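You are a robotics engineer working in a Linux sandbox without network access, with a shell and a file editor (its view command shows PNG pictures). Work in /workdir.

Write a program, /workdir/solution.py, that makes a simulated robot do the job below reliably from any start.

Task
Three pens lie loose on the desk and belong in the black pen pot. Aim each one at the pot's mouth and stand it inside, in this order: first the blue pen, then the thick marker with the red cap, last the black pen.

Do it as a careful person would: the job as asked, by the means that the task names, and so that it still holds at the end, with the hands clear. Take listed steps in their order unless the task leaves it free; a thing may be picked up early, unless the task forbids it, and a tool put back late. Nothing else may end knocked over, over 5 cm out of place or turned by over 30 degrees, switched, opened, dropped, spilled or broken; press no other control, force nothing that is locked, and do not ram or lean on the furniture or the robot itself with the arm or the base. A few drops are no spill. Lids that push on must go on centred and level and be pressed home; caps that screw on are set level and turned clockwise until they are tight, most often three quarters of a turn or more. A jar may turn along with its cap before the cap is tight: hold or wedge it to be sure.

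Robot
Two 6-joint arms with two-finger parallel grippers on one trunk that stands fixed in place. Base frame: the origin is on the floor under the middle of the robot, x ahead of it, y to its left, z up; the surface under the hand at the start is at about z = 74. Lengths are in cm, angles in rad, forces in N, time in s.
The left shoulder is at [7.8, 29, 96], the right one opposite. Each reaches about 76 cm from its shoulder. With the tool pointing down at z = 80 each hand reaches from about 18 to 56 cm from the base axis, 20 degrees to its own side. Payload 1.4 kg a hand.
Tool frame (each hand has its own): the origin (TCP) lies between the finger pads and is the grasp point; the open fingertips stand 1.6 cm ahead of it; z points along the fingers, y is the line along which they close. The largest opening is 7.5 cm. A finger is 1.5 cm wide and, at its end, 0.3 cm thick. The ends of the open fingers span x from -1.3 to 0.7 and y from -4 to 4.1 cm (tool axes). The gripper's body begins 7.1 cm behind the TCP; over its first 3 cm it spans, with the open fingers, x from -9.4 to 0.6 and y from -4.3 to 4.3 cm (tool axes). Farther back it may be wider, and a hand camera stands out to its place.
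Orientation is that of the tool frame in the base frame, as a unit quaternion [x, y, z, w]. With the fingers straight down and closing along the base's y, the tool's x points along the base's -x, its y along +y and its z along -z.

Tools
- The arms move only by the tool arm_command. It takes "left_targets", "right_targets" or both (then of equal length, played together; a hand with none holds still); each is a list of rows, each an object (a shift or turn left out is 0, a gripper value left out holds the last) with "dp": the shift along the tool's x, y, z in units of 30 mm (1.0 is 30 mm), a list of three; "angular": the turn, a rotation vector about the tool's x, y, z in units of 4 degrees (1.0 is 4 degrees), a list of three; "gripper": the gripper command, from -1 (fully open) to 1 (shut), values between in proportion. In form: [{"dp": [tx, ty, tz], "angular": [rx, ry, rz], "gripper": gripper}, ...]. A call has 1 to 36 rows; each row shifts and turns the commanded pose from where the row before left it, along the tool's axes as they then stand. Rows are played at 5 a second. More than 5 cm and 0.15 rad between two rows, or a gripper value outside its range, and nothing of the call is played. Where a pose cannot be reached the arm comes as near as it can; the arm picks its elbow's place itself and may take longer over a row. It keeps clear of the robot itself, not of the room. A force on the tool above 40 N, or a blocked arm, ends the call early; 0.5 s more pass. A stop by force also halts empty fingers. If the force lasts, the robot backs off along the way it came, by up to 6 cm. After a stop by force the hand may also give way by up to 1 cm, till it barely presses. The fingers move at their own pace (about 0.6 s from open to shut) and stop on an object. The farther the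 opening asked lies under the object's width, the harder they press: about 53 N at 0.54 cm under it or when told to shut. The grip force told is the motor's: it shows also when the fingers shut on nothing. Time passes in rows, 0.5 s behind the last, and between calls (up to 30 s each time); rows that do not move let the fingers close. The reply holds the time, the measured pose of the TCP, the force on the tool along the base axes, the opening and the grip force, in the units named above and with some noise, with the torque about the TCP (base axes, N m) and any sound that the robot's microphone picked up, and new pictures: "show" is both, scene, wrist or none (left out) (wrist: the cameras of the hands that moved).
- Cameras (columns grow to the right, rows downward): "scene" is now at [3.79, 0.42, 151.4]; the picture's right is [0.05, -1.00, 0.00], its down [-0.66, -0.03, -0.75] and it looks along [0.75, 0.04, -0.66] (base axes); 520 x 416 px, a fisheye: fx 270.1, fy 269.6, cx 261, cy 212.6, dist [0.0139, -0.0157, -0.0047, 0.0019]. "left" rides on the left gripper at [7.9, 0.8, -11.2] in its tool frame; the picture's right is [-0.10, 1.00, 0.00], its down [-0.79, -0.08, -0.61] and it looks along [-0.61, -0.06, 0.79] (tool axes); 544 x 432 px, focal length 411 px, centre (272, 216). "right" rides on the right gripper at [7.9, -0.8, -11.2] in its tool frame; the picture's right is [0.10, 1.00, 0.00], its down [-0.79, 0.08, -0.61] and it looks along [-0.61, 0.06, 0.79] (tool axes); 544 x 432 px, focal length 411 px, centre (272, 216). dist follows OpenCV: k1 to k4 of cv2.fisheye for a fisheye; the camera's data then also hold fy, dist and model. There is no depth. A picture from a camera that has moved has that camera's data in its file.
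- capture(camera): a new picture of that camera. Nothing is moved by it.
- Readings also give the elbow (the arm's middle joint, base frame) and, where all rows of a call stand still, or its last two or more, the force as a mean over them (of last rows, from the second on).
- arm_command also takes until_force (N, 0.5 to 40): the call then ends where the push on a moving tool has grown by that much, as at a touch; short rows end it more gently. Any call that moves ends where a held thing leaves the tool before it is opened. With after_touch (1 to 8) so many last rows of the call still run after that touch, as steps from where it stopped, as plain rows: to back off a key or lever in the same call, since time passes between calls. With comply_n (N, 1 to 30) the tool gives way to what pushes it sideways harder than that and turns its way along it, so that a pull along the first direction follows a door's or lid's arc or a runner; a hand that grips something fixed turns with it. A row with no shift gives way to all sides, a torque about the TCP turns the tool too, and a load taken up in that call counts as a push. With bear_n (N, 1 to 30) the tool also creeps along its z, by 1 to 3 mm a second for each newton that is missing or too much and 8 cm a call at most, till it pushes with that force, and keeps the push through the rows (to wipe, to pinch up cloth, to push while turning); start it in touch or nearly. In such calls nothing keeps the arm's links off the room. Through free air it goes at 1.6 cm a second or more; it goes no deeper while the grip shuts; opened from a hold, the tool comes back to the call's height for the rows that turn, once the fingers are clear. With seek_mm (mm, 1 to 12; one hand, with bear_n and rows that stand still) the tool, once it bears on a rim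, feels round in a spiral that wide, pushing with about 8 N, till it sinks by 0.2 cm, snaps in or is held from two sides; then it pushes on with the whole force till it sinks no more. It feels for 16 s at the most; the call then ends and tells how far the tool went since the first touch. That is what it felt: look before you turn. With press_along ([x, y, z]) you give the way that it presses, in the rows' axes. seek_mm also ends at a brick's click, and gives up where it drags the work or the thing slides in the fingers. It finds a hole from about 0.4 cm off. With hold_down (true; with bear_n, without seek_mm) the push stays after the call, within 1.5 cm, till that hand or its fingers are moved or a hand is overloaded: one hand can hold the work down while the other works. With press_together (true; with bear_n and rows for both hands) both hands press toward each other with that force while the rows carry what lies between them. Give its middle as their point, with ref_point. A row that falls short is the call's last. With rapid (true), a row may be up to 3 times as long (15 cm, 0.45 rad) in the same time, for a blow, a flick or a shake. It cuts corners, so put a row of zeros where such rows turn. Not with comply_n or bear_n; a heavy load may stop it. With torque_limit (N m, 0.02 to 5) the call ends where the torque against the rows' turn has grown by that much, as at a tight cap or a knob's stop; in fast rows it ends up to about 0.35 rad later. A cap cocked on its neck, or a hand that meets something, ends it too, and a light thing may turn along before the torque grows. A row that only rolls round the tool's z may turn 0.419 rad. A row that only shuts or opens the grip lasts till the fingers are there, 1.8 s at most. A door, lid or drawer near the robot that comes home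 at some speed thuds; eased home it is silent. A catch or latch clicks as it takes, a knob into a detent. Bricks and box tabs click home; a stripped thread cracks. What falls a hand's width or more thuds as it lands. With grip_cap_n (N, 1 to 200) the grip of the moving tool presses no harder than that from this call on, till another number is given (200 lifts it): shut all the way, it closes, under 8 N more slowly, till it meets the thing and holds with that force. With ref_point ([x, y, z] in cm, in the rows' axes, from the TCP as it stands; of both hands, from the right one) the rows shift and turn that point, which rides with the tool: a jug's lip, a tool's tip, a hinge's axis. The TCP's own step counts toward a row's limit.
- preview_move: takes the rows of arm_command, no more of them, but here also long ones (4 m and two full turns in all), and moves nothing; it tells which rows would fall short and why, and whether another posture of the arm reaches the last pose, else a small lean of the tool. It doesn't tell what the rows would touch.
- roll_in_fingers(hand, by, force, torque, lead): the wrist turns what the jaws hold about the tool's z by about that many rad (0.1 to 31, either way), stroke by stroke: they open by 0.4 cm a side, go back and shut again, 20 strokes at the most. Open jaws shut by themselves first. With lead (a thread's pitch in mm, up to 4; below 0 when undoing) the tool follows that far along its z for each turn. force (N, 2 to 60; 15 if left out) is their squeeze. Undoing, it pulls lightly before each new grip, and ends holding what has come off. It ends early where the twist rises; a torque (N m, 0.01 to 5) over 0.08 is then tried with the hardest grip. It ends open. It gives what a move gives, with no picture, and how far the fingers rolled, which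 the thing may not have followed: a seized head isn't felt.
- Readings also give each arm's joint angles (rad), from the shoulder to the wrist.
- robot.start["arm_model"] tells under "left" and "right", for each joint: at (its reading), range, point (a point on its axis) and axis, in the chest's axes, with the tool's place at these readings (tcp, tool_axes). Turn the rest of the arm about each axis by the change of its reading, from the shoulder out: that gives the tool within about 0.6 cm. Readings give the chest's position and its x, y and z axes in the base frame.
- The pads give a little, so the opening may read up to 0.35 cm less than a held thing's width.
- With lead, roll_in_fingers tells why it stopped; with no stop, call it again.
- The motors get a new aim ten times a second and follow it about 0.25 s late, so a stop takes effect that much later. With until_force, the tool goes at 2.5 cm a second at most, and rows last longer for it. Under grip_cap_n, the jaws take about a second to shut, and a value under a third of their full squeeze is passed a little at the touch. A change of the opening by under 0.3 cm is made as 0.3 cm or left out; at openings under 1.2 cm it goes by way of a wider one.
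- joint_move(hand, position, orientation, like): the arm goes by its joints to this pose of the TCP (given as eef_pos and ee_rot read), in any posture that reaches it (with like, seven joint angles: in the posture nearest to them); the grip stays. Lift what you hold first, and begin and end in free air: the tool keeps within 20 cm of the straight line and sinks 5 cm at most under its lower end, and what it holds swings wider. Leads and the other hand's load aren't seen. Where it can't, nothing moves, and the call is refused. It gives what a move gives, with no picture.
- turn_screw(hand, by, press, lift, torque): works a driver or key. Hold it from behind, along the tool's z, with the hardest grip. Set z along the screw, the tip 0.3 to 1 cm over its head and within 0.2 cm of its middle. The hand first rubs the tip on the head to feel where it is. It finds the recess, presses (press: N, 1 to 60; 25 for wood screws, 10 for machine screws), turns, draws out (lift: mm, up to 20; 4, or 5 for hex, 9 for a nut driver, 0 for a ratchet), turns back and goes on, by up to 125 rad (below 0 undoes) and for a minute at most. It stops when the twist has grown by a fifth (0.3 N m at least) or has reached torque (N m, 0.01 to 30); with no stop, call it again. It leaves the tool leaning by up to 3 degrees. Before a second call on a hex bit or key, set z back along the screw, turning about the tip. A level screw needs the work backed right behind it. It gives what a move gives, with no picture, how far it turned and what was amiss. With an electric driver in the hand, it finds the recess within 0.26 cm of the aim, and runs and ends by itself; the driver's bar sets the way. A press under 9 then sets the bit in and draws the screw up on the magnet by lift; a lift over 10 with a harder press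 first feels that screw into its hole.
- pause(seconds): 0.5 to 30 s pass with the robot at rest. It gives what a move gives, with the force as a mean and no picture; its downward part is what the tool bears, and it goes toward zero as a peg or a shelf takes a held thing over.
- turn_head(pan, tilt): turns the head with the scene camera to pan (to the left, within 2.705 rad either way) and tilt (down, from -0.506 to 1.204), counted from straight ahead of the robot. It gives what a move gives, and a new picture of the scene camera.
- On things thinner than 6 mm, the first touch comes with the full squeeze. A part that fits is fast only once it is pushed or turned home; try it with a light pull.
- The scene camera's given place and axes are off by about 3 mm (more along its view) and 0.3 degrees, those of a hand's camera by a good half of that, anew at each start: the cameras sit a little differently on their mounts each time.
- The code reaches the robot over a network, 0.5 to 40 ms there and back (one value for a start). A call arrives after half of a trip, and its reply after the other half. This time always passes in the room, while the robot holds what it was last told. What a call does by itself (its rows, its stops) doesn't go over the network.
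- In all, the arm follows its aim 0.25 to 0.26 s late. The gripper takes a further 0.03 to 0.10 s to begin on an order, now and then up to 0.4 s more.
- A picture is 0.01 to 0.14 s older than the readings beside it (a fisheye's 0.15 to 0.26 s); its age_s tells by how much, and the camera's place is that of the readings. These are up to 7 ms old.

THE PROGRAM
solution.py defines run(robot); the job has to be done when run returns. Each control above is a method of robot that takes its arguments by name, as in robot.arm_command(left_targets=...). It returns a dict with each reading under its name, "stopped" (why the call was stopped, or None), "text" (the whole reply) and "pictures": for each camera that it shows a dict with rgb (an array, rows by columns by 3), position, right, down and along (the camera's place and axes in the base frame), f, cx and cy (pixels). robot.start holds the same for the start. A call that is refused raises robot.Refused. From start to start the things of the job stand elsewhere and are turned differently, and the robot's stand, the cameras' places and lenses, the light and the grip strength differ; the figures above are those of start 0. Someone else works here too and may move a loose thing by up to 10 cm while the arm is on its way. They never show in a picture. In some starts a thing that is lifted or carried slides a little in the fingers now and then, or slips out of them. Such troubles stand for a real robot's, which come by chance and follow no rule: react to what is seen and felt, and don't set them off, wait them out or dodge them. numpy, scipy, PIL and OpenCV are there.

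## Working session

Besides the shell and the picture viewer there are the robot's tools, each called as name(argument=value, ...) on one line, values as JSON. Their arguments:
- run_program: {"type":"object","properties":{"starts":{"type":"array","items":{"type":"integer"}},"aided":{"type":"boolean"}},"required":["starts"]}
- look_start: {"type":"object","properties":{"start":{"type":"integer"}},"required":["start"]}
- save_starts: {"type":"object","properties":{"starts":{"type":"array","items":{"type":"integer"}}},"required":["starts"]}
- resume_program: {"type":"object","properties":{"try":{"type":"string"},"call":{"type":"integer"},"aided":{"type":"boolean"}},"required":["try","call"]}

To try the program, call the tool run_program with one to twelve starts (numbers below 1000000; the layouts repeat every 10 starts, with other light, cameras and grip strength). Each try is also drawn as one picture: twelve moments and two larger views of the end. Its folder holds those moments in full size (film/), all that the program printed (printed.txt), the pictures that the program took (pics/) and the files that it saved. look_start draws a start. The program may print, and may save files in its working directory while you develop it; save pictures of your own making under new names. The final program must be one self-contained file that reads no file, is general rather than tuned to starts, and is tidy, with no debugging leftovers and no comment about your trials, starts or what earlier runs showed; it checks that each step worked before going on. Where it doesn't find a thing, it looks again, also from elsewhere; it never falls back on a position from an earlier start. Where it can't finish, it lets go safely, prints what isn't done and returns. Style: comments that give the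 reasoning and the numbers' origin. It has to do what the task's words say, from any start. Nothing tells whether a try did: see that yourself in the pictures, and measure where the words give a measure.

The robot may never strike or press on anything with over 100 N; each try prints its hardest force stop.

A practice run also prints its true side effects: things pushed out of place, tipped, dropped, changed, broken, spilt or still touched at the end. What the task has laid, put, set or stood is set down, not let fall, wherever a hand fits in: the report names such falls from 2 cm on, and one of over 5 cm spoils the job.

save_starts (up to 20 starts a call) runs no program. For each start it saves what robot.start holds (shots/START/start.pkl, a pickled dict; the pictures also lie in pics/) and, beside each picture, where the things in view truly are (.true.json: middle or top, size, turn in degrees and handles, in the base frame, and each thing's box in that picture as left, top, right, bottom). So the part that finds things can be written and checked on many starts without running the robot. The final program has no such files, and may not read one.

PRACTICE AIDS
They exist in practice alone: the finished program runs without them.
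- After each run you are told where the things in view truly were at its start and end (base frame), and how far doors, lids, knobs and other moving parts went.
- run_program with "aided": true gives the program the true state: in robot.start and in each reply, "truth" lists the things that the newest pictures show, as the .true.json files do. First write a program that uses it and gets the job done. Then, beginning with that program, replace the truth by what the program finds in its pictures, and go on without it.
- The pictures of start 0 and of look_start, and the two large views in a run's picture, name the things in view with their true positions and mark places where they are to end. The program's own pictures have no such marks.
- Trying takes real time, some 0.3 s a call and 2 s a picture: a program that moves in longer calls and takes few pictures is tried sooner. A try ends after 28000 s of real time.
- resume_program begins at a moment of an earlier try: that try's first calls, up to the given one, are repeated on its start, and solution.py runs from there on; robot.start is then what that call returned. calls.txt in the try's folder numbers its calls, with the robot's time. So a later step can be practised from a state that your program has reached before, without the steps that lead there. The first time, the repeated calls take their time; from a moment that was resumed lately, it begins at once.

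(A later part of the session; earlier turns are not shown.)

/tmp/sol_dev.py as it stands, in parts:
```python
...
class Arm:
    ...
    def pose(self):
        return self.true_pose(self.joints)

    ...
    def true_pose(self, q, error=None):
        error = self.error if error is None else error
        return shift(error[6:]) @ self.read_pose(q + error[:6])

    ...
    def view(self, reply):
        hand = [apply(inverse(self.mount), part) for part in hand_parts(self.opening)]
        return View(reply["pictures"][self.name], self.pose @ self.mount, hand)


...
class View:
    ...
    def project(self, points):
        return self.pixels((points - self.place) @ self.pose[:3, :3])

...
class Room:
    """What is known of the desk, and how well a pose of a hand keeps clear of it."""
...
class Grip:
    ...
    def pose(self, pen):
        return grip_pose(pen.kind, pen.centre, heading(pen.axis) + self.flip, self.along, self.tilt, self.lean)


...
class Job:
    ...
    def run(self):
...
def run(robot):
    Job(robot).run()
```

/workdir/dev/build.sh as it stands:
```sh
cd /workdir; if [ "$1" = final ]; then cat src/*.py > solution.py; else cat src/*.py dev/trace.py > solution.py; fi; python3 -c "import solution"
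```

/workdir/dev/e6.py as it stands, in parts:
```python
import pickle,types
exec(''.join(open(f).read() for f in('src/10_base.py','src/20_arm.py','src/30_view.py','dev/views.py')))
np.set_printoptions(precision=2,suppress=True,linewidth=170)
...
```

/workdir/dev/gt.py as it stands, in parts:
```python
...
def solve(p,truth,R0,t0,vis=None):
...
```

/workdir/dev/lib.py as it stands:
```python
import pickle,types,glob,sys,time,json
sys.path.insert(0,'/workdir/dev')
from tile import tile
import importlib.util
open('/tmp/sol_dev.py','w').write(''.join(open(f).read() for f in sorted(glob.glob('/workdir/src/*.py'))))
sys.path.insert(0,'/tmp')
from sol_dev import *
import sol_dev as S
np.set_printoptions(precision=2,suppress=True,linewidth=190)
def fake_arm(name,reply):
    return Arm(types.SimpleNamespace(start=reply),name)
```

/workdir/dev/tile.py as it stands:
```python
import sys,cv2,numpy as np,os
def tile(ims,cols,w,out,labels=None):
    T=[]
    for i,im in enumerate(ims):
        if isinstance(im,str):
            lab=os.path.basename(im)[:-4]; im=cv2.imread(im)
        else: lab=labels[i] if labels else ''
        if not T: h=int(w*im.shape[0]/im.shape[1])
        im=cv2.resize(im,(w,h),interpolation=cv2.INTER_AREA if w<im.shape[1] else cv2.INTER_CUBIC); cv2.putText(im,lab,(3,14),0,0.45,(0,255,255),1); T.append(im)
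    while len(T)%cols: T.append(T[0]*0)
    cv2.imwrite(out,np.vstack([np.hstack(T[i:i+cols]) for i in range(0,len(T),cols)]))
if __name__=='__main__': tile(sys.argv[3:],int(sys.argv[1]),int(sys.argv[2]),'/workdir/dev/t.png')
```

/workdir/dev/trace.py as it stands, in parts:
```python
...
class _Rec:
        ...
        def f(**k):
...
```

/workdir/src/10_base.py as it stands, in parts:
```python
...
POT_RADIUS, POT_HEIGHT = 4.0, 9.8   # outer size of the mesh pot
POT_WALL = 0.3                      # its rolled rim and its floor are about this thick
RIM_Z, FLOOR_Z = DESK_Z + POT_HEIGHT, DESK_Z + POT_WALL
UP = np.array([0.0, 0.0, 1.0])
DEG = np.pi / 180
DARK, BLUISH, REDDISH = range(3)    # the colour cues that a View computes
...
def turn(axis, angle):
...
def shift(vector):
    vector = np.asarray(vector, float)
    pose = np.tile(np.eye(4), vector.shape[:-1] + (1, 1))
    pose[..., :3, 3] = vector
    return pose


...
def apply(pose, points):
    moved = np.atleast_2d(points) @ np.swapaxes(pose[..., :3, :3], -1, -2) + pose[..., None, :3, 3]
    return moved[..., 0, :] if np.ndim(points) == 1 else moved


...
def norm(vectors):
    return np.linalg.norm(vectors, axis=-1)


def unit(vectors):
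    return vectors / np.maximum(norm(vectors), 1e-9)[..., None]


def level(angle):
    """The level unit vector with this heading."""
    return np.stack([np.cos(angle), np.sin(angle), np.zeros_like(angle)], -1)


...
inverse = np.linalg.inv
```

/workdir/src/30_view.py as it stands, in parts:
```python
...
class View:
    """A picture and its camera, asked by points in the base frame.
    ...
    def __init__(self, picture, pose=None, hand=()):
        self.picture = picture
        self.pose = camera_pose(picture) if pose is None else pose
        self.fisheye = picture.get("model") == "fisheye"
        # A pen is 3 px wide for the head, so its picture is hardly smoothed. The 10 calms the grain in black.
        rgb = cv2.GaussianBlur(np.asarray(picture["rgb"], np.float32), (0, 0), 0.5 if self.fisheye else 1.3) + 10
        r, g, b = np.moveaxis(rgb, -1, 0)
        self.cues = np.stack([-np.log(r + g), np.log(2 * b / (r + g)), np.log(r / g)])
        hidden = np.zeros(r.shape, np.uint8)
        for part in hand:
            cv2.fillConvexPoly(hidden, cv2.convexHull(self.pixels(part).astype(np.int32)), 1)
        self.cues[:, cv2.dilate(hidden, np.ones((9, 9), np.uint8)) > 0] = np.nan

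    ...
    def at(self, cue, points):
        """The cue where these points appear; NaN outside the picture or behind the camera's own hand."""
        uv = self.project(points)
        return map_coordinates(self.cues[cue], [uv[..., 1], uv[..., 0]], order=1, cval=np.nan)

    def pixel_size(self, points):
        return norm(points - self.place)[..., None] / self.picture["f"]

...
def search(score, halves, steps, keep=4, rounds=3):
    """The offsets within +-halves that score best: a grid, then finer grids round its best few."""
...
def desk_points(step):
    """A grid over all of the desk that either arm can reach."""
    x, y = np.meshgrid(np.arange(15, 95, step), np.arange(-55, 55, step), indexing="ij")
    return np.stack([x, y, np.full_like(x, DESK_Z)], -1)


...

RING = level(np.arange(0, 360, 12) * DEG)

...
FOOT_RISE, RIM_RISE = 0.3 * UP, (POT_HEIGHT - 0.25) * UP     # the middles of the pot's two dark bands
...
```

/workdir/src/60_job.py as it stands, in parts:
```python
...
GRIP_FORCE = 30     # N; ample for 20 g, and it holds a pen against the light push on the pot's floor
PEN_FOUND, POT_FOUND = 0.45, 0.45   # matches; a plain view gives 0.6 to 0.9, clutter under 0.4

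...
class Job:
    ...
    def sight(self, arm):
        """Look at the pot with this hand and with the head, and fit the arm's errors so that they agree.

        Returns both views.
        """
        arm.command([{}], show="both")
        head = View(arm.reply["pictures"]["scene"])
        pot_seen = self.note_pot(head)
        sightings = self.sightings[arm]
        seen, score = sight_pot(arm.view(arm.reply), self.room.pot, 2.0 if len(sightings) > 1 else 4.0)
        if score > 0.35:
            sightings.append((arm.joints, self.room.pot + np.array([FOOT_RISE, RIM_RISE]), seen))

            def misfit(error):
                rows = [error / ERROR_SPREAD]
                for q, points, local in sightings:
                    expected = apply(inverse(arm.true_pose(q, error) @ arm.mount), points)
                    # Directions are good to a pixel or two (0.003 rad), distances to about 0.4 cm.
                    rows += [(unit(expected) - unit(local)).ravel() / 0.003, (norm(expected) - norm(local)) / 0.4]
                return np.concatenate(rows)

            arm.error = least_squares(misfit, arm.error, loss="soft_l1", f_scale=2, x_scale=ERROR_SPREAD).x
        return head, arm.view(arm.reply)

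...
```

```bash
cd /workdir && python3 - <<'E'
s=open('src/30_view.py').read()
i=s.index('RING = level(')
s=s[:i]+'''RING = level(np.arange(0, 360, 10) * DEG)

# The edges of the pot's two solid bands: radius, height on the near and on the far side, and 1 if black is inward.
FOOT_EDGE = (POT_RADIUS, 0.0, FOOT_BAND, 1)
POT_EDGES = (FOOT_EDGE, (POT_RADIUS, POT_HEIGHT - RIM_BAND, POT_HEIGHT, 1),
             (POT_RADIUS - POT_WALL, POT_HEIGHT, POT_HEIGHT - RIM_BAND, -1))


def pot_match(view, poses, edges=POT_EDGES, exact=False):
    """Up to 1: how plainly the pot's edges show for each of its poses.

    The usual test forgives some millimetres, for a search. The exact one peaks right on the edge.
    """
    eyes = apply(inverse(poses), view.place)[:, None]
    near = np.sum(eyes * RING, -1, keepdims=True) > POT_RADIUS
    pixel = view.pixel_size(poses[:, None, :3, 3])
    fits = []
    for edge in edges:
        radius, near_z, far_z, side = edge
        points = radius * RING + np.where(near, near_z, far_z) * UP
        out = side * unit(np.cross(np.cross(UP, RING), eyes - points))
        outer = 0.12 if exact else 0.15 + 1.3 * pixel
        inner = outer if edge is FOOT_EDGE else 0.12
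        black, light = (view.at(DARK, apply(poses, points + way * out)) for way in (-inner, outer))
        if exact:   # blur is even in plain brightness; in its logarithm it would shift the edge
            fit = (np.exp(-light) - np.exp(-black)) / view.brightness
        else:
            if edge is FOOT_EDGE:   # the floor is black all over, which tells it from the rim
                black = np.minimum(black, view.at(DARK, apply(poses, points - 1.5 * RING)) + 0.1)
            fit = np.tanh((black - light) / 0.6)
        fits.append(np.nan_to_num(fit, nan=0.2).mean(1))
    return np.mean(fits, axis=0)


def find_pot(view):
    """Where the pot stands on the desk, and how well that fits (up to 1)."""
    points = desk_points(0.5)
    dark = np.nan_to_num(view.at(DARK, points), nan=0.0).astype(np.float32)
    blob = cv2.blur(dark, (11, 11)) - cv2.blur(dark, (23, 23))      # 5.5 cm fit inside its floor, 11.5 cm round it
    seeds = points.reshape(-1, 3)[np.argsort(-blob.ravel())[:4000]]
    place = seeds[np.argmax(pot_match(view, shift(seeds)))]
    place = place + search(lambda t: pot_match(view, shift(place + t), exact=True), (0.6, 0.6, 0), (0.2, 0.2, 1))[0]
    return place, pot_match(view, shift([place]))[0]


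def sight_pot(view, pot, doubt):
    """The pot's pose in the frame of a hand camera whose own pose is in doubt by so many cm there, and the fit."""
    ray = unit(pot - view.place)
    across = unit(np.cross(UP, ray))
    axes = np.array([across, np.cross(ray, across), ray])

    def poses(t):   # shifted across and along the line of sight, and tipped about its foot
        return shift(pot + t[:, :3] @ axes) @ turn("x", t[:, 3] * DEG) @ turn("y", t[:, 4] * DEG)

    best = np.zeros(5)
    for halves, steps, options in (((doubt, doubt, 2, 0, 0), (0.3, 0.3, 2, 1, 1), {"edges": [FOOT_EDGE]}),
                                   ((0, 0, 2, 12, 12), (1, 1, 1, 1.5, 1.5), {}),
                                   ((0.2, 0.2, 1, 2, 2), (0.1, 0.1, 0.5, 1, 1), {"exact": True})):
        best = best + search(lambda t: pot_match(view, poses(best + t), **options), halves, steps)[0]
    found = poses(best[None])
    return inverse(view.pose) @ found[0], pot_match(view, found)[0]
'''
s=s.replace("        hidden = np.zeros(r.shape","        self.brightness = np.percentile(r + g, 80)\n        hidden = np.zeros(r.shape")
open('src/30_view.py','w').write(s)
s=open('src/10_base.py').read()
s=s.replace("RIM_Z, FLOOR_Z","FOOT_BAND, RIM_BAND = 1.2, 0.6      # heights of the solid bands below and above its mesh\nRIM_Z, FLOOR_Z")
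open('src/10_base.py','w').write(s)
s=open('src/60_job.py').read()
s=s.replace("sightings.append((arm.joints, self.room.pot + np.array([FOOT_RISE, RIM_RISE]), seen))","ends = np.array([[0], [POT_HEIGHT]]) * UP\n            sightings.append((arm.joints, self.room.pot + ends, apply(seen, ends)))")
open('src/60_job.py','w').write(s)
E
ls runs/004_start20 runs/003_start5; cat > dev/e12.py <<'E'
from lib import *
ims=[]
for s in range(20,30):
    L=pickle.load(open(f'runs/004_start{s}/log.pkl','rb')); v=View(L[1][2]['pictures']['scene']); t0=time.time(); pot,sc=find_pot(v); 
    tp=[t for t in L[0][2]['truth'] if t['name']=='pen pot'][0]['centre']
    print(s,'pot %.2f'%sc,(pot-tp)[:2],'%.2fs'%(time.time()-t0))
    for h in('right','left'):
        V=[r for t,hh,r in L if t=='cal' and hh==h]; a=fake_arm(h,V[0]); J=Job.__new__(Job); J.room=Room(); J.room.pot=pot; J.sightings={a:[]}; J.note_pot=lambda v:True; a.command=lambda *x,**k:None; o=''
        for r in V:
            r['pictures']['scene']=L[1][2]['pictures']['scene']; a.reply=r; t0=time.time()
            seen,sc=sight_pot(a.view(r),pot,2. if len(J.sightings[a])>1 else 4.); E=np.array([[0],[9.8]])*UP; d=apply(a.view(r).pose@seen,E)-pot-E; o+=' %.2f(%.1f,%.1f)'%(sc,*norm(d)); dt=time.time()-t0; J.sight(a)
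        res=[norm(apply(inverse(a.true_pose(q)@a.mount),p)-l).max() for q,p,l in J.sightings[a]]
        print('  ',h[0],o,np.r_[a.error[:6]/DEG,a.error[6:]],np.array(res),'%.2fs'%dt)
E
python3 dev/e12.py
```

```text
runs/003_start5:
calls.txt
film
film.png
log.pkl
obs.pkl
pics
printed.txt
solution.py

runs/004_start20:
calls.txt
film
film.png
log.pkl
pics
printed.txt
solution.py
20 pot 0.58 [-0.17  0.3 ] 0.39s
   r  0.60(1.9,1.3) 0.68(0.9,0.8) 0.60(1.3,1.2) 0.65(0.8,1.0) [ 0.14 -0.25 -1.14 -3.08 -1.93  2.38 -1.63 -1.01 -0.25] [1.11 0.96 1.18 0.72] 0.40s
   l  0.57(0.7,0.4) 0.64(0.1,0.2) 0.56(0.8,0.8) 0.64(0.2,0.2) [-0.2  -0.99  1.46 -2.15 -0.23  1.05 -0.43  0.36 -0.14] [0.32 0.15 0.82 0.16] 0.26s
21 pot 0.52 [0.17 0.48] 0.25s
   r  0.57(1.5,1.4) 0.59(1.2,1.2) 0.63(1.1,1.1) 0.63(1.0,1.2) [-1.01 -0.12 -0.81  3.66 -2.99 -4.55  1.05 -0.05 -0.77] [1.08 0.96 1.14 1.03] 0.29s
   l  0.58(1.4,1.0) 0.56(0.6,0.5) 0.53(0.3,0.4) 0.58(0.2,0.2) [-0.12 -0.56  0.32 -2.02 -0.4  -3.8  -0.62  0.4  -0.27] [0.32 0.14 0.39 0.1 ] 0.34s
22 pot 0.51 [ 0.12 -0.2 ] 0.31s
   r  0.59(2.2,1.5) 0.64(0.3,0.2) 0.60(0.4,0.4) 0.65(0.7,0.7) [ 0.14  0.42 -0.94 -4.58 -1.32  0.72 -1.92 -0.95 -0.09] [0.42 0.21 0.39 0.38] 0.35s
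   l  0.55(1.1,0.7) 0.63(0.4,0.4) 0.54(0.6,0.5) 0.58(0.2,0.3) [ 0.47 -0.02 -0.18 -1.83  1.43  1.56 -0.64  0.08  0.17] [0.39 0.23 0.58 0.2 ] 0.36s
23 pot 0.50 [-0.45  0.4 ] 0.28s
   r  0.59(1.3,1.0) 0.65(0.4,0.4) 0.59(0.7,0.7) 0.63(0.3,0.5) [ 0.53 -0.29 -1.03 -1.66  0.05 -3.07 -1.21 -0.24 -0.61] [0.59 0.26 0.79 0.44] 0.30s
   l  0.54(2.1,1.8) 0.61(0.6,0.6) 0.47(1.1,1.0) 0.57(0.7,0.9) [-0.05 -0.1  -0.91  2.09  1.22  1.87 -0.27  0.23 -0.58] [0.91 0.68 1.05 0.7 ] 0.31s
24 pot 0.55 [0.12 0.2 ] 0.33s
   r  0.53(2.8,2.4) 0.61(0.5,0.5) 0.52(1.1,1.0) 0.58(0.9,1.1) [-0.78 -0.05 -1.36  5.83 -0.6  -1.5   1.45  0.28 -1.15] [0.92 0.84 1.01 0.95] 0.40s
   l  0.59(1.1,1.0) 0.64(0.8,0.7) 0.53(0.9,0.8) 0.59(0.6,0.8) [-0.13 -0.46  0.38 -1.18  0.34  4.48 -0.57  0.4   0.07] [0.75 0.66 0.7  0.62] 0.42s
25 pot 0.53 [ 0.1  -0.15] 0.37s
   r  0.57(1.2,0.8) 0.62(0.9,0.7) 0.58(1.0,0.9) 0.57(0.5,0.7) [ 0.02  0.11 -0.05 -3.22 -0.48  4.05 -0.99 -0.76  0.31] [0.81 0.67 0.78 0.37] 0.26s
   l  0.47(3.3,2.7) 0.64(0.9,0.6) 0.54(0.8,0.7) 0.57(0.3,0.5) [-0.39 -0.81  1.5   4.06  1.74  6.89  1.97 -0.66 -0.11] [0.43 0.42 0.57 0.4 ] 0.37s
26 pot 0.59 [ 0.52 -0.47] 0.31s
   r  0.59(1.5,1.5) 0.66(0.2,0.2) 0.59(0.6,0.6) 0.63(0.5,0.5) [-1.01  0.03  0.6   0.83 -0.7   2.62  0.87 -0.14  0.13] [0.41 0.31 0.53 0.28] 0.42s
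   l  0.56(1.4,1.1) 0.63(0.2,0.3) 0.56(0.9,0.9) 0.63(0.6,0.8) [ 0.2  -0.57  0.84 -1.56  0.16 -0.21  0.3  -0.33  0.12] [0.75 0.49 0.84 0.5 ] 0.41s
27 pot 0.49 [0.55 0.47] 0.36s
   r  0.58(1.1,1.0) 0.64(0.4,0.4) 0.58(0.9,0.9) 0.63(0.5,0.7) [-0.8  -0.55 -0.64  0.45 -2.55  0.15  0.56 -0.2  -0.6 ] [0.74 0.4  0.95 0.55] 0.43s
   l  0.56(1.8,1.5) 0.59(0.8,0.6) 0.52(0.6,0.6) 0.56(0.3,0.4) [-0.78 -0.69  0.25  2.66  0.53 -3.15  1.08 -0.12 -0.37] [0.51 0.36 0.59 0.24] 0.43s
28 pot 0.48 [-0.17 -0.03] 0.38s
   r  0.53(1.9,1.5) 0.61(0.5,0.6) 0.56(0.8,0.7) 0.59(0.5,0.6) [-0.83 -0.37  0.04  3.91 -1.55 -0.02  1.18  0.03 -0.5 ] [0.61 0.55 0.76 0.48] 0.27s
   l  0.48(2.5,2.2) 0.61(0.5,0.6) 0.49(1.2,1.1) 0.58(0.9,1.1) [-1.12 -0.24 -1.09  4.49 -1.89  1.73  0.82  0.14 -1.02] [1.06 0.9  1.14 0.86] 0.52s
29 pot 0.51 [-0.83 -0.12] 0.48s
   r  0.59(1.3,1.1) 0.62(0.8,0.6) 0.59(0.7,0.7) 0.63(0.4,0.6) [-0.64 -0.88 -0.15  2.72 -1.98 -3.95  0.29 -0.25 -1.04] [0.64 0.38 0.7  0.42] 0.51s
   l  0.57(1.0,0.7) 0.64(0.5,0.4) 0.56(0.6,0.7) 0.60(0.2,0.3) [ 0.91 -0.1  -0.68 -2.78  1.11  0.38 -1.85  0.4  -0.27] [0.45 0.37 0.73 0.28] 0.56s
```

```bash
cd /workdir && cat > dev/e15.py <<'E'
from lib import *
import gt,os
for s in range(20,30):
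    L=pickle.load(open(f'runs/004_start{s}/log.pkl','rb')); truth=L[1][2]['truth']
    tp=np.array([t for t in truth if t['name']=='pen pot'][0]['centre'])-4.9*UP
    fn=f'runs/004_start{s}/gt.pkl'
    if not os.path.exists(fn):
        G=[]
        for t,h,r in L:
            if t=='cal':
                p=r['pictures'][h]; (R,c),obs,e,sd=gt.solve(p,truth,np.c_[p['right'],p['down'],p['along']],np.array(p['position'])); T=shift(c); T[:3,:3]=R; G.append((T,e,sd))
        pickle.dump(G,open(fn,'wb'))
    G=pickle.load(open(fn,'rb')); o=[];o2=[];o3=[]
    for (t,h,r),(T,e,sd) in zip([l for l in L if l[0]=='cal'],G):
        a=fake_arm(h,r); seen,sc=sight_pot(a.view(r),tp,4.)
        o.append(norm(seen[:3,3])-norm(T[:3,3]-tp)); o2.append(norm(a.view(r).place-tp)-norm(T[:3,3]-tp)); o3.append(np.degrees(norm((T@seen)[:2,2])))
    print(s,'seen-gt',np.array(o),'read-gt',np.array(o2),'tilt',np.array(o3))
E
python3 dev/e15.py
```

```text
20 seen-gt [-0.24 -0.1  -0.31 -0.48 -0.2  -0.34 -0.79 -0.5 ] read-gt [-0.41  0.34  0.11 -0.33  0.17 -0.17  0.08 -0.2 ] tilt [0.65 0.32 0.51 0.43 0.64 0.91 0.51 1.15]
21 seen-gt [-0.24 -0.17 -0.28 -0.47 -0.42 -0.39 -0.45 -0.57] read-gt [ 0.74  0.8   0.6   0.04 -0.38 -0.48 -0.28 -0.34] tilt [0.82 0.45 0.24 0.16 0.72 0.08 0.3  0.74]
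22 seen-gt [-0.24 -0.04 -0.24 -0.41 -0.22 -0.31 -0.38 -0.52] read-gt [-0.19  0.17  0.48 -0.21  0.02 -0.52 -0.27 -0.78] tilt [0.69 0.37 0.79 0.42 1.87 0.37 0.62 0.77]
23 seen-gt [-0.24 -0.26 -0.26 -0.31 -0.29 -0.25 -0.36 -0.4 ] read-gt [ 0.29  0.03  0.22 -0.15  0.81  0.1   0.32 -0.11] tilt [0.83 0.58 0.2  0.35 0.54 0.43 0.16 0.47]
24 seen-gt [-0.29 -0.33 -0.33 -0.57 -0.31 -0.39 -0.36 -0.48] read-gt [ 0.85  0.48  0.67 -0.11 -0.07 -0.34 -0.31 -0.55] tilt [0.58 0.37 0.54 0.26 0.6  0.53 0.36 0.57]
25 seen-gt [-0.51 -0.33 -0.36 -0.7  -0.3  -0.34 -0.4  -0.51] read-gt [-0.22  0.08  0.22 -0.57  0.61 -0.17 -0.22 -0.43] tilt [0.35 1.03 0.47 0.2  0.59 0.25 0.25 1.07]
26 seen-gt [-0.66 -0.34 -0.5  -0.75 -0.53 -0.32 -0.46 -0.64] read-gt [-0.17  0.01 -0.13 -0.63 -0.03 -0.14  0.1  -0.39] tilt [1.17 0.63 0.72 0.57 0.34 0.77 0.68 0.46]
27 seen-gt [-0.25 -0.19 -0.37 -0.6  -0.44 -0.36 -0.43 -0.51] read-gt [-0.06  0.24  0.13 -0.49 -0.03 -0.34 -0.21 -0.61] tilt [0.71 0.41 0.7  0.55 1.87 1.09 0.87 0.82]
28 seen-gt [-0.18 -0.31 -0.37 -0.52 -0.39 -0.33 -0.38 -0.51] read-gt [ 0.28  0.3   0.27 -0.13  0.66  0.45  0.62 -0.3 ] tilt [1.11 0.18 0.66 0.55 2.08 0.7  0.63 0.58]
29 seen-gt [-0.31 -0.54 -0.48 -0.55 -0.4  -0.25 -0.37 -0.4 ] read-gt [ 0.25  0.24  0.25 -0.07  0.06 -0.13  0.2  -0.26] tilt [0.95 0.43 0.9  0.56 1.44 0.52 0.55 0.59]
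```

```bash
cd /workdir && cat > dev/e16.py <<'E'
from lib import *
for s in range(20,30):
    L=pickle.load(open(f'runs/004_start{s}/log.pkl','rb')); p=dict(L[1][2]['pictures']['scene']); v=View(p); pot,sc=find_pot(v)
    im=p['rgb'].copy(); P=v.project(np.r_[pot+4.8*RING,pot+4.8*RING+9.8*UP]).astype(np.int32); cv2.fillConvexPoly(im,cv2.convexHull(P),np.median(im[250:280,240:280].reshape(-1,3),0).tolist()); p['rgb']=im
    print(s,pot,'%.2f'%sc,find_pot(View(p)))
E
python3 dev/e16.py; sed -i 's/PEN_FOUND, POT_FOUND = 0.45, 0.45 /PEN_FOUND, POT_FOUND = 0.45, 0.36 /; s#(norm(expected) - norm(local)) / 0.4#(norm(expected) - norm(local)) / 0.8#; s/distances to about 0.4 cm/distances to about 0.8 cm/' src/60_job.py; sh dev/build.sh
```

```text
20 [53.83  5.3  74.  ] 0.58 (array([ 87.15, -27.18,  74.  ]), np.float32(0.26468977))
21 [63.27 -1.02 74.  ] 0.52 (array([ 41.17, -41.27,  74.  ]), np.float32(0.22652364))
22 [54.12 -0.2  74.  ] 0.51 (array([ 88.05, -32.65,  74.  ]), np.float32(0.24734688))
23 [53.55 -4.6  74.  ] 0.50 (array([ 87.62, -37.15,  74.  ]), np.float32(0.20581953))
24 [59.12  0.2  74.  ] 0.55 (array([ 92.7 , -32.62,  74.  ]), np.float32(0.26039207))
25 [49.9   5.15 74.  ] 0.53 (array([ 82.88, -28.6 ,  74.  ]), np.float32(0.25608262))
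26 [54.52 -0.47 74.  ] 0.59 (array([ 88.78, -33.67,  74.  ]), np.float32(0.271099))
27 [49.55  0.47 74.  ] 0.49 (array([ 83.75, -32.17,  74.  ]), np.float32(0.23233211))
28 [53.83 -5.03 74.  ] 0.48 (array([ 86.9 , -37.02,  74.  ]), np.float32(0.22374755))
29 [53.17 -0.12 74.  ] 0.51 (array([ 87.15, -32.8 ,  74.  ]), np.float32(0.24432702))
```

run_program(starts=[0], aided=true)

```text
start 0: the program ran to its end; ended at 257 s after 149 calls; force stops 0; side effects: none; picture: runs/005_start0/film.png
truly, at the start (base frame, cm): pen middle [50.5, -5.5, 74.5], turned -90.0 degrees; pen pot middle [54.0, 5.0, 78.9], turned -90.0 degrees; marker pen middle [60.6, -7.2, 74.9], turned 99.0 degrees; pen middle [51.1, 16.4, 74.5], turned -15.0 degrees; keyboard middle [56.5, -40.0, 75.3], turned -88.0 degrees
truly, at the end (base frame, cm): pen middle [54.2, 7.6, 81.4], turned 94.0 degrees; pen pot middle [54.1, 5.0, 78.9], turned -90.0 degrees; marker pen middle [54.6, 4.9, 81.1], turned 46.0 degrees; pen middle [51.1, 16.4, 74.5], turned -15.0 degrees; keyboard middle [56.5, -40.0, 75.3], turned -88.0 degrees
                                                                                                                                                                                                                                                                                                                                                                                                                                                                                                                                                                                                                                                                                                                                                                                                                                                                                                                                                                                                                                                                                                                                                                                                                                                                                         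                                                                                                                                                                                                                                                                                                                                                                                                                                                                                                                                                                                                                                                                                                                                                                                                                                                                                                                                                                                                                                                                                                                                                                                                                                                                                                       end
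```

```bash
cd /workdir && cut -c1-260 runs/005_start0/printed.txt | head -150
```

```text
[4 t6] find_pot  -> [53.98  4.7  74.  ] 0.51 
[4 t6] find_pen  -> <blue  [50.68 -5.4  74.5 ] [-0.01 -1.    0.  ] s0.75> 
[4 t6] find_pen  -> <marke [60.7  -7.77 74.9 ] [-0.16  0.99  0.  ] s0.63> 
[4 t6] find_pen  -> <black [50.81 16.22 74.5 ] [-0.96  0.28  0.  ] s0.84> 
[6 t12] find_pot  -> [53.98  4.72 74.  ] 0.48 
[6 t12] sight_pot  -> [ 0.97 -7.29 34.41] 0.57 
[6 t12] sight left@[45.45  7.32 93.84] w7.5 ->   [-0.05 -0.21 -0.08 -1.17  0.08 -0.35 -0.33  0.2  -0.03]
[8 t18] find_pot  -> [ 41.55 -43.67  74.  ] 0.24 
[8 t18] sight_pot  -> [-0.71 -6.35 33.8 ] 0.58 
[8 t18] sight left@[42.72  9.01 91.22] w7.5 ->   [ 0.2  -0.03 -0.4  -1.84  0.48  0.99 -0.98  0.36  0.07]
[10 t22] find_pot  -> [54.    4.72 74.  ] 0.50 
[10 t22] sight_pot  -> [-0.31 -7.86 38.64] 0.60 
[10 t22] sight left@[49.31 18.44 96.08] w7.5 ->   [ 0.16 -0.2   0.38 -2.4   0.15  1.93 -0.97  0.38  0.5 ]
[13 t30] find_pot  -> [53.98  4.7  74.  ] 0.47 
[13 t30] sight_pot  -> [-1.66 -7.1  34.52] 0.58 
[13 t30] sight right@[46.04  0.98 93.83] w7.5 ->   [-0.27 -0.23 -0.13 -2.5  -1.42  0.06 -0.62 -0.63 -0.35]
[15 t36] find_pot  -> [ 88.58 -28.75  74.  ] 0.21 
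[15 t36] sight_pot  -> [ 0.24 -6.04 33.77] 0.59 
[15 t36] sight right@[43.31 -1.36 90.88] w7.5 ->   [-0.2   0.3  -0.39 -3.78 -1.52  0.23 -1.46 -1.17  0.02]
[17 t40] find_pot  -> [53.98  4.7  74.  ] 0.50 
[17 t40] sight_pot  -> [-0.06 -6.92 38.09] 0.60 
[17 t40] sight right@[50.67 -9.68 94.98] w7.5 ->   [-0.27  0.1  -0.06 -4.   -1.96  1.29 -1.57 -1.29  0.25]
[18 t44] plan_entry right@[ 26.32 -31.9  100.03] w7.5 -> <entry [53.98  4.3  74.3 ] b51 l8 c0.03> 
[18 t44] plan_entry left@[ 26.4   31.93 100.08] w7.5 -> <entry [53.58  4.7  74.3 ] b-43 l8 c0.03> 
[18 t44] plan_grip  -> <grip right flip3 al-4.4 t10 l0 c0.07> 
[18 t44] plan_grip  -> <grip right flip3 al-2.2 t10 l0 c0.13> 
[20] refine <blue  [50.45 -5.77 74.5 ] [ 0.01 -1.    0.  ] s0.57> moved [-0.23 -0.37  0.  ] 0.7 deg
[23] refine <blue  [50.48 -5.71 74.5 ] [ 0.01 -1.    0.  ] s0.59> moved [0.04 0.06 0.  ] 0.0 deg
[30 t59] touch_down right@[ 50.52 -10.25  75.75] w2.98 -> -0.05 
[32 t62] pick  ->  right@[ 49.57 -10.43  78.54] w0.84 <blue  [4.14 0.   1.95] [-0.98  0.   -0.17] s0.59>
[33 t66] plan_entry right@[ 49.57 -10.43  78.54] w0.84 -> <entry [53.98  4.7  74.3 ] b51 l4 c0.18> 
[36 t75] find_pot  -> [53.98  4.7  74.  ] 0.49 
[36 t75] sight_pot  -> [ -1.46 -11.84  46.69] 0.60 
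[36 t75] sight left@[ 46.1   23.17 102.95] w7.5 ->   [ 0.17 -0.17  0.36 -2.33  0.17  1.9  -0.93  0.36  0.51]
[36 t75] find_held right@[54.45  5.07 98.44] w0.84 -> <blue  [ 4.71 -0.15  2.31] [-0.99  0.   -0.17] s0.48> was <blue  [4.14 0.   1.95] [-0.98  0.   -0.17] s0.59>| est [55.28  5.83 93.32] tilt 86 true-est [0.22 0.27 0.58] yaw 63.0 tilt 86 z [86.8, 101.0]
[39 t80] find_pot  -> [53.95  4.72 74.  ] 0.45 
[39 t80] sight_pot  -> [ -1.47 -11.87  46.68] 0.58 
[39 t80] sight left@[ 46.13  23.07 102.95] w7.5 ->   [ 0.19 -0.09  0.47 -2.48  0.23  1.88 -0.92  0.34  0.61]
[39 t80] find_held right@[53.72  4.78 92.9 ] w0.84 -> <blue  [ 4.61 -0.2   2.29] [-0.98  0.   -0.17] s0.49> was <blue  [ 4.71 -0.15  2.31] [-0.99  0.   -0.17] s0.48>| est [54.62  5.56 87.89] tilt 87 true-est [0.18 0.34 0.61] yaw 67.0 tilt 87 z [81.4, 95.7]
[48 t88] touch_down right@[53.59  4.33 85.91] w0.84 -> 0.58 
[49 t89] find_pot  -> [54.1  4.8 74. ] 0.32 
[49 t89] sight_pot  -> [ -1.39 -11.9   46.53] 0.48 
[49 t89] sight left@[ 46.15  23.05 102.95] w7.5 ->   [ 0.19 -0.07  0.44 -2.42  0.23  1.89 -0.89  0.32  0.61]
[54 t99] find_pot  -> [53.98  4.72 74.  ] 0.47 
[54 t99] sight_pot  -> [ -1.42 -11.94  46.63] 0.59 
[54 t99] sight left@[ 46.22  23.03 102.97] w7.5 ->   [ 0.19 -0.01  0.4  -2.37  0.23  1.9  -0.86  0.31  0.63]
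[54 t99] find_standing  -> <blue  [54.78  7.43 81.03] [-0.3   0.11  0.95] s0.33> | est [54.78  7.43 81.03] tilt 71 true-est [-0.68 -0.13  0.27] yaw 99.0 tilt 79 z [74.2, 88.3]
[56 t103] find_pot  -> [53.98  4.7  74.  ] 0.46 
[56 t103] find_pen  -> <marke [60.7  -7.77 74.9 ] [-0.16  0.99  0.  ] s0.63> 
[56 t103] find_pen  -> <black [50.65 16.35 74.5 ] [-0.97  0.25  0.  ] s0.84> 
[56 t103] plan_entry right@[ 26.02 -31.95  99.81] w7.49 -> <entry [53.98  3.9  74.3 ] b51 l4 c0.13> 
[56 t103] plan_entry left@[ 26.15  32.04 100.  ] w7.5 -> <entry [53.98  4.7  74.3 ] b-58 l4 c0.14> 
[56 t103] plan_grip  -> <grip right flip0 al-4.8 t5 l-20 c4.37> 
[56 t103] plan_grip  -> <grip right flip0 al2.4 t10 l-20 c1.08> 
[58] refine <marke [60.68 -7.9  74.9 ] [-0.15  0.99  0.  ] s0.83> moved [-0.02 -0.13  0.  ] -0.4 deg
[61] refine <marke [60.86 -9.33 74.9 ] [-0.1   0.99  0.  ] s0.23> moved [ 0.18 -1.43  0.  ] -2.6 deg
Trying again: the marker with the red cap is no longer where it was seen.
[66 t122] find_pot  -> [53.98  4.7  74.  ] 0.47 
[66 t122] find_pen  -> <marke [55.56 -9.81 74.9 ] [-0.14  0.99  0.  ] s0.66> 
[66 t122] find_pen  -> <black [50.6  16.37 74.5 ] [ 0.97 -0.25  0.  ] s0.84> 
[66 t122] plan_entry right@[ 26.28 -31.83 100.03] w7.5 -> <entry [53.98  3.9  74.3 ] b51 l4 c0.13> 
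[66 t122] plan_entry left@[ 26.15  32.04 100.  ] w7.5 -> <entry [53.98  4.7  74.3 ] b-58 l4 c0.14> 
[66 t122] plan_grip  -> <grip right flip0 al-4.8 t15 l-5 c4.06> 
[66 t122] plan_grip  -> <grip right flip0 al0.0 t10 l-5 c0.13> 
[68] refine <marke [55.58 -9.93 74.9 ] [-0.16  0.99  0.  ] s0.71> moved [ 0.02 -0.12  0.  ] 1.1 deg
[71] refine <marke [ 55.81 -10.15  74.9 ] [-0.16  0.99  0.  ] s0.75> moved [ 0.23 -0.22  0.  ] 0.0 deg
[77 t139] touch_down right@[ 55.65 -10.29  75.87] w3.74 -> -0.10 
[79 t142] pick  ->  right@[ 54.78 -10.57  78.39] w1.58 <marke [-0.11  0.    0.87] [ 0.98 -0.    0.17] s0.75>
[79 t142] plan_lay_down right@[ 54.78 -10.57  78.39] w1.58 -> [41.02  3.97 75.77] 
[89 t152] touch_down right@[40.99  4.03 75.9 ] w1.58 -> -0.12 
[91 t156] plan_grip  -> <grip right flip0 al-4.8 t15 l0 c0.00> 
[93] refine <marke [42.17  4.46 74.9 ] [-0.3   0.95  0.  ] s0.51> moved [1.17 0.46 0.  ] -12.3 deg
[96] refine <marke [41.36  4.27 74.9 ] [-0.43  0.9   0.  ] s0.52> moved [-0.81 -0.19  0.  ] 7.9 deg
[98] refine <marke [41.02  4.1  74.9 ] [-0.49  0.87  0.  ] s0.52> moved [-0.34 -0.16  0.  ] 4.1 deg
[104 t168] touch_down right@[43.6  -0.2  75.77] w3.78 -> -0.04 
[106 t172] pick  ->  right@[42.8  -0.54 78.72] w1.6 <marke [4.55 0.   2.07] [0.97 0.   0.26] s0.52>
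[107 t175] plan_entry right@[42.8  -0.54 78.72] w1.6 -> <entry [54.38  4.3  74.3 ] b51 l4 c0.16> 
[110 t184] find_pot  -> [53.98  4.72 74.  ] 0.46 
[110 t184] sight_pot  -> [ -1.39 -11.91  46.54] 0.59 
[110 t184] sight left@[ 46.08  23.12 102.91] w7.5 ->   [ 0.2   0.04  0.42 -2.41  0.25  1.93 -0.85  0.3   0.67]
[110 t184] find_held right@[54.91  4.97 98.39] w1.6 -> <marke [ 5.2  -0.25  2.42] [0.97 0.   0.24] s0.47> was <marke [4.55 0.   2.07] [0.97 0.   0.26] s0.52>| est [55.46  5.28 92.69] tilt 85 true-est [0.04 0.42 0.11] yaw -121.0 tilt 85 z [86.0, 99.7]
[113 t188] find_pot  -> [53.98  4.72 74.  ] 0.46 
[113 t188] sight_pot  -> [ -1.39 -11.91  46.59] 0.59 
[113 t188] sight left@[ 46.1   23.1  102.91] w7.5 ->   [ 0.21  0.09  0.45 -2.45  0.27  1.94 -0.84  0.29  0.71]
[113 t188] find_held right@[54.51  4.94 99.06] w1.6 -> <marke [ 5.37 -0.15  2.46] [0.97 0.   0.24] s0.48> was <marke [ 5.2  -0.25  2.42] [0.97 0.   0.24] s0.47>| est [55.05  5.37 93.19] tilt 86 true-est [-0.05  0.43  0.21] yaw -116.0 tilt 86 z [86.6, 100.2]
[116 t193] find_pot  -> [54.08  4.72 74.  ] 0.40 
[116 t193] sight_pot  -> [ -1.38 -11.93  46.57] 0.56 
[116 t193] sight left@[ 46.12  23.09 102.9 ] w7.5 ->   [ 0.21  0.13  0.46 -2.46  0.28  1.96 -0.82  0.28  0.74]
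[116 t193] find_held right@[54.49  4.62 93.71] w1.6 -> <marke [5.09 0.05 2.49] [0.97 0.   0.24] s0.35> was <marke [ 5.37 -0.15  2.46] [0.97 0.   0.24] s0.48>| est [55.    5.3  88.11] tilt 86 true-est [-0.1   0.4   0.09] yaw -110.0 tilt 87 z [81.4, 95.0]
[122 t200] touch_down right@[54.23  4.25 86.63] w1.6 -> 0.26 
[123 t200] find_pot  -> [54.2   4.78 74.  ] 0.31 
[123 t200] sight_pot  -> [ -1.28 -11.92  46.56] 0.52 
[123 t200] sight left@[ 46.15  23.08 102.83] w7.5 ->   [ 0.21  0.15  0.49 -2.48  0.27  1.93 -0.81  0.27  0.78]
[128 t209] find_pot  -> [54.17  4.78 74.  ] 0.46 
[128 t209] sight_pot  -> [ -1.26 -11.96  46.52] 0.57 
[128 t209] sight left@[ 46.2   23.07 102.89] w7.5 ->   [ 0.21  0.14  0.49 -2.44  0.26  1.91 -0.78  0.26  0.77]
[128 t209] find_standing  -> <blue  [54.66  7.67 81.1 ] [-0.27  0.1   0.96] s0.35> | est [54.66  7.67 81.1 ] tilt 73 true-est [-0.46 -0.07  0.3 ] yaw 94.0 tilt 81 z [74.3, 88.5]
[128 t209] find_standing  -> <marke [54.12  4.3  81.01] [-0.1  -0.01 -0.99] s0.35> | est [54.12  4.3  81.01] tilt 84 true-est [0.48 0.6  0.09] yaw 46.0 tilt 90 z [74.4, 87.9]
[130 t214] find_pot  -> [54.17  4.78 74.  ] 0.46 
[130 t214] find_pen  -> <black [50.6  16.37 74.5 ] [-0.97  0.25  0.  ] s0.84> 
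[130 t214] plan_entry right@[ 26.03 -31.82  99.79] w7.5 -> <entry [55.18  5.1  74.3 ] b51 l4 c1.83> 
[130 t214] plan_entry left@[ 26.18  31.99 100.02] w7.5 -> <entry [51.98  5.5  74.3 ] b-28 l4 c1.46> 
[130 t214] plan_grip  -> <grip right flip0 al-4.4 t5 l-10 cinf> 
[130 t214] plan_grip  -> <grip left flip0 al0.0 t-10 l0 c0.07> 
[132] refine <black [51.13 16.43 74.5 ] [-0.96  0.27  0.  ] s0.41> moved [0.53 0.06 0.  ] -1.1 deg
Trying again: the black pen is no longer where it was seen.
[134 t223] find_pot  -> [54.17  4.78 74.  ] 0.46 
[134 t223] find_pen  -> <black [50.6  16.37 74.5 ] [-0.97  0.25  0.  ] s0.84> 
[134 t223] plan_entry right@[ 26.03 -31.82  99.79] w7.5 -> <entry [55.18  5.1  74.3 ] b51 l4 c1.83> 
[134 t223] plan_entry left@[ 26.29  32.09 100.01] w7.5 -> <entry [51.98  5.5  74.3 ] b-28 l4 c1.46> 
[134 t223] plan_grip  -> <grip right flip0 al-4.4 t5 l-10 cinf> 
[134 t223] plan_grip  -> <grip left flip0 al0.0 t-10 l0 c0.07> 
[136] refine <black [51.21 16.49 74.5 ] [-0.96  0.27  0.  ] s0.40> moved [0.61 0.12 0.  ] -1.1 deg
Trying again: the black pen is no longer where it was seen.
[138 t232] find_pot  -> [54.17  4.78 74.  ] 0.46 
[138 t232] find_pen  -> <black [50.59 16.36 74.5 ] [ 0.97 -0.25  0.  ] s0.84> 
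[138 t232] plan_entry right@[ 26.03 -31.82  99.79] w7.5 -> <entry [55.18  5.1  74.3 ] b51 l4 c1.83> 
[138 t232] plan_entry left@[ 26.34  32.09 100.03] w7.5 -> <entry [51.98  5.5  74.3 ] b-28 l4 c1.46> 
[138 t232] plan_grip  -> <grip right flip0 al-4.4 t5 l-10 cinf> 
[138 t232] plan_grip  -> <grip left flip3 al0.0 t-10 l0 c0.07> 
[140] refine <black [51.21 16.51 74.5 ] [ 0.96 -0.27  0.  ] s0.41> moved [0.62 0.15 0.  ] -1.1 deg
Trying again: the black pen is no longer where it was seen.
[142 t240] find_pot  -> [54.17  4.78 74.  ] 0.46 
[142 t240] find_pen  -> <black [50.65 16.34 74.5 ] [ 0.97 -0.25  0.  ] s0.84> 
[142 t240] plan_entry right@[ 26.03 -31.82  99.79] w7.5 -> <entry [55.18  5.1  74.3 ] b51 l4 c1.83> 
[142 t240] plan_entry left@[26.4  32.02 99.99] w7.5 -> <entry [51.98  5.5  74.3 ] b-28 l4 c1.46> 
[142 t240] plan_grip  -> <grip right flip0 al-4.4 t5 l-10 cinf> 
[142 t240] plan_grip  -> <grip left flip3 al0.0 t-10 l0 c0.08> 
[144] refine <black [51.08 16.54 74.5 ] [ 0.96 -0.27  0.  ] s0.41> moved [0.44 0.2  0.  ] -1.1 deg
Trying again: the black pen is no longer where it was seen.
[146 t248] find_pot  -> [54.17  4.78 74.  ] 0.46 
[146 t248] find_pen  -> <black [50.65 16.35 74.5 ] [-0.97  0.25  0.  ] s0.84> 
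[146 t248] plan_entry right@[ 26.03 -31.82  99.79] w7.5 -> <entry [55.18  5.1  74.3 ] b51 l4 c1.83> 
[146 t248] plan_entry left@[ 26.29  32.08 100.01] w7.5 -> <entry [51.98  5.5  74.3 ] b-28 l4 c1.46> 
[146 t248] plan_grip  -> <grip right flip0 al-4.4 t5 l-10 cinf> 
[146 t248] plan_grip  -> <grip left flip0 al0.0 t-10 l0 c0.07> 
[148] refine <black [51.31 16.38 74.5 ] [-0.96  0.27  0.  ] s0.41> moved [0.65 0.03 0.  ] -1.1 deg
Trying again: the black pen is no longer where it was seen.
                                                                                                                                                                                                                                                                    
```

View /workdir/runs/005_start0/film.png

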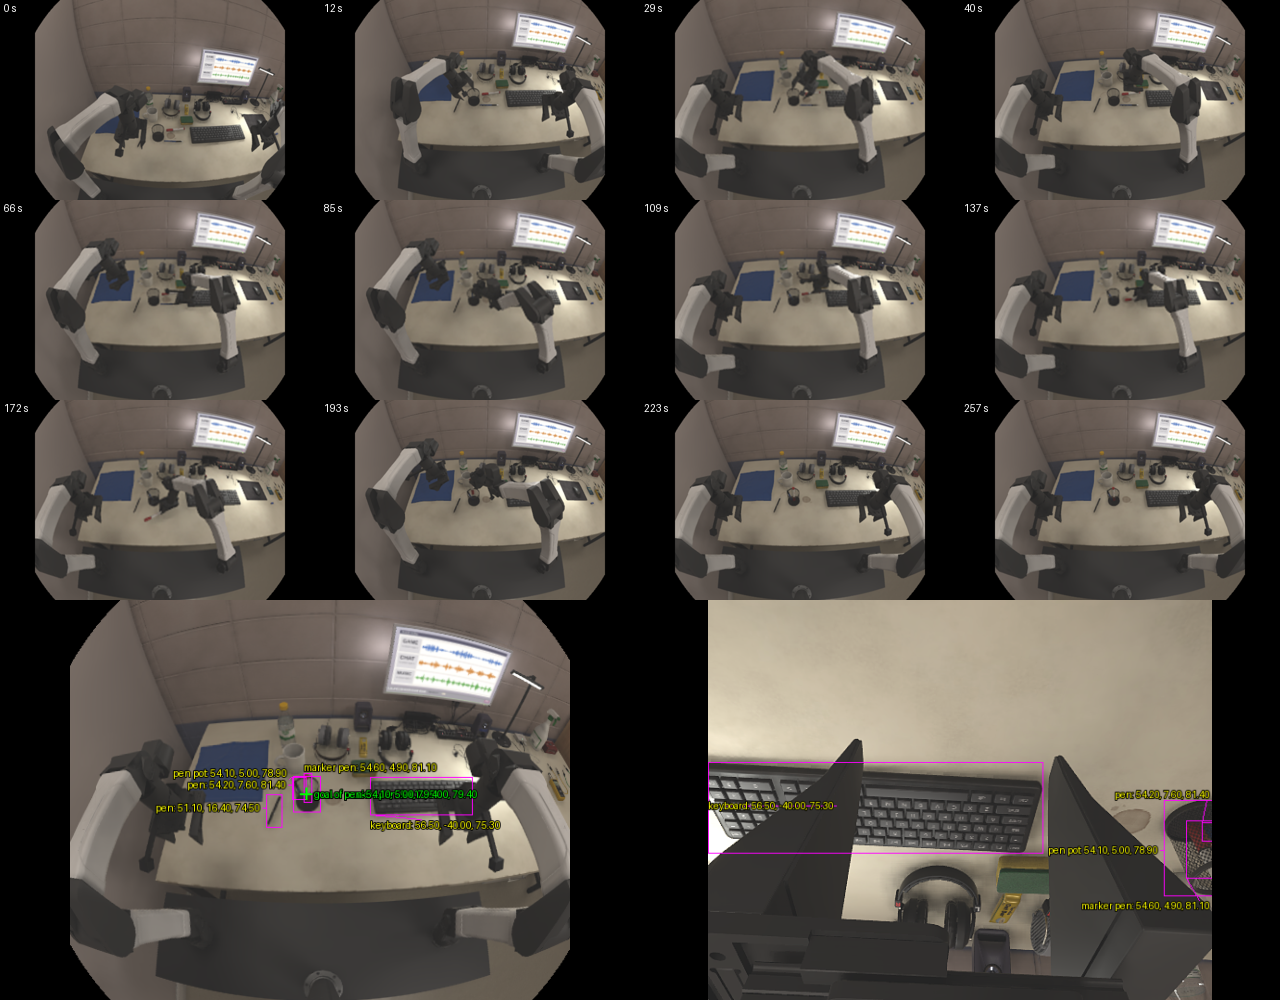

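```bash
cd /workdir && ls runs/005_start0/pics | grep png | tr '\n' ' '; cat > dev/show.py <<'E'
# python3 dev/show.py run cols width call[:cam] ...
import sys,pickle,numpy as np,cv2
sys.path.insert(0,'/workdir/dev')
from tile import tile
ims=[];labs=[];run=sys.argv[1];L=pickle.load(open(f'/workdir/runs/{run}/log.pkl','rb'))
for a in sys.argv[4:]:
    if '_start' in a: run=a; L=pickle.load(open(f'/workdir/runs/{run}/log.pkl','rb')); continue
    n,_,c=a.partition(':')
    for k,p in L[int(n)][2]['pictures'].items():
        if c and k[0]!=c[0] and not(c=='z' and k=='scene'): continue
        im=np.ascontiguousarray(p['rgb'][...,::-1])
        if k=='scene' and c!='s': im=im[130:290,160:360]
        ims.append(im); labs.append(f'{run[9:]} {n} {k}')
tile(ims,int(sys.argv[2]),int(sys.argv[3]),'/workdir/dev/t.png',labs)
E
python3 dev/show.py 005_start0 4 400 20 23 58 61 93 98 132 36 49 128:l
```

```text
000_left.png 000_right.png 000_scene.png 001_scene.png 004_scene.png 007_left.png 007_scene.png 010_left.png 010_scene.png 012_left.png 012_scene.png 016_right.png 016_scene.png 019_right.png 019_scene.png 021_right.png 021_scene.png 025_right.png 028_right.png 045_left.png 045_scene.png 048_left.png 048_scene.png 059_left.png 059_scene.png 065_left.png 065_scene.png 067_scene.png 069_right.png 073_right.png 079_scene.png 081_right.png 085_right.png 110_right.png 113_right.png 116_right.png 130_left.png 130_scene.png 133_left.png 133_scene.png 136_left.png 136_scene.png 143_left.png 143_scene.png 148_left.png 148_scene.png 150_scene.png 152_left.png 154_scene.png 156_left.png 158_scene.png 160_left.png 162_scene.png 164_left.png 166_scene.png 168_left.png 
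```

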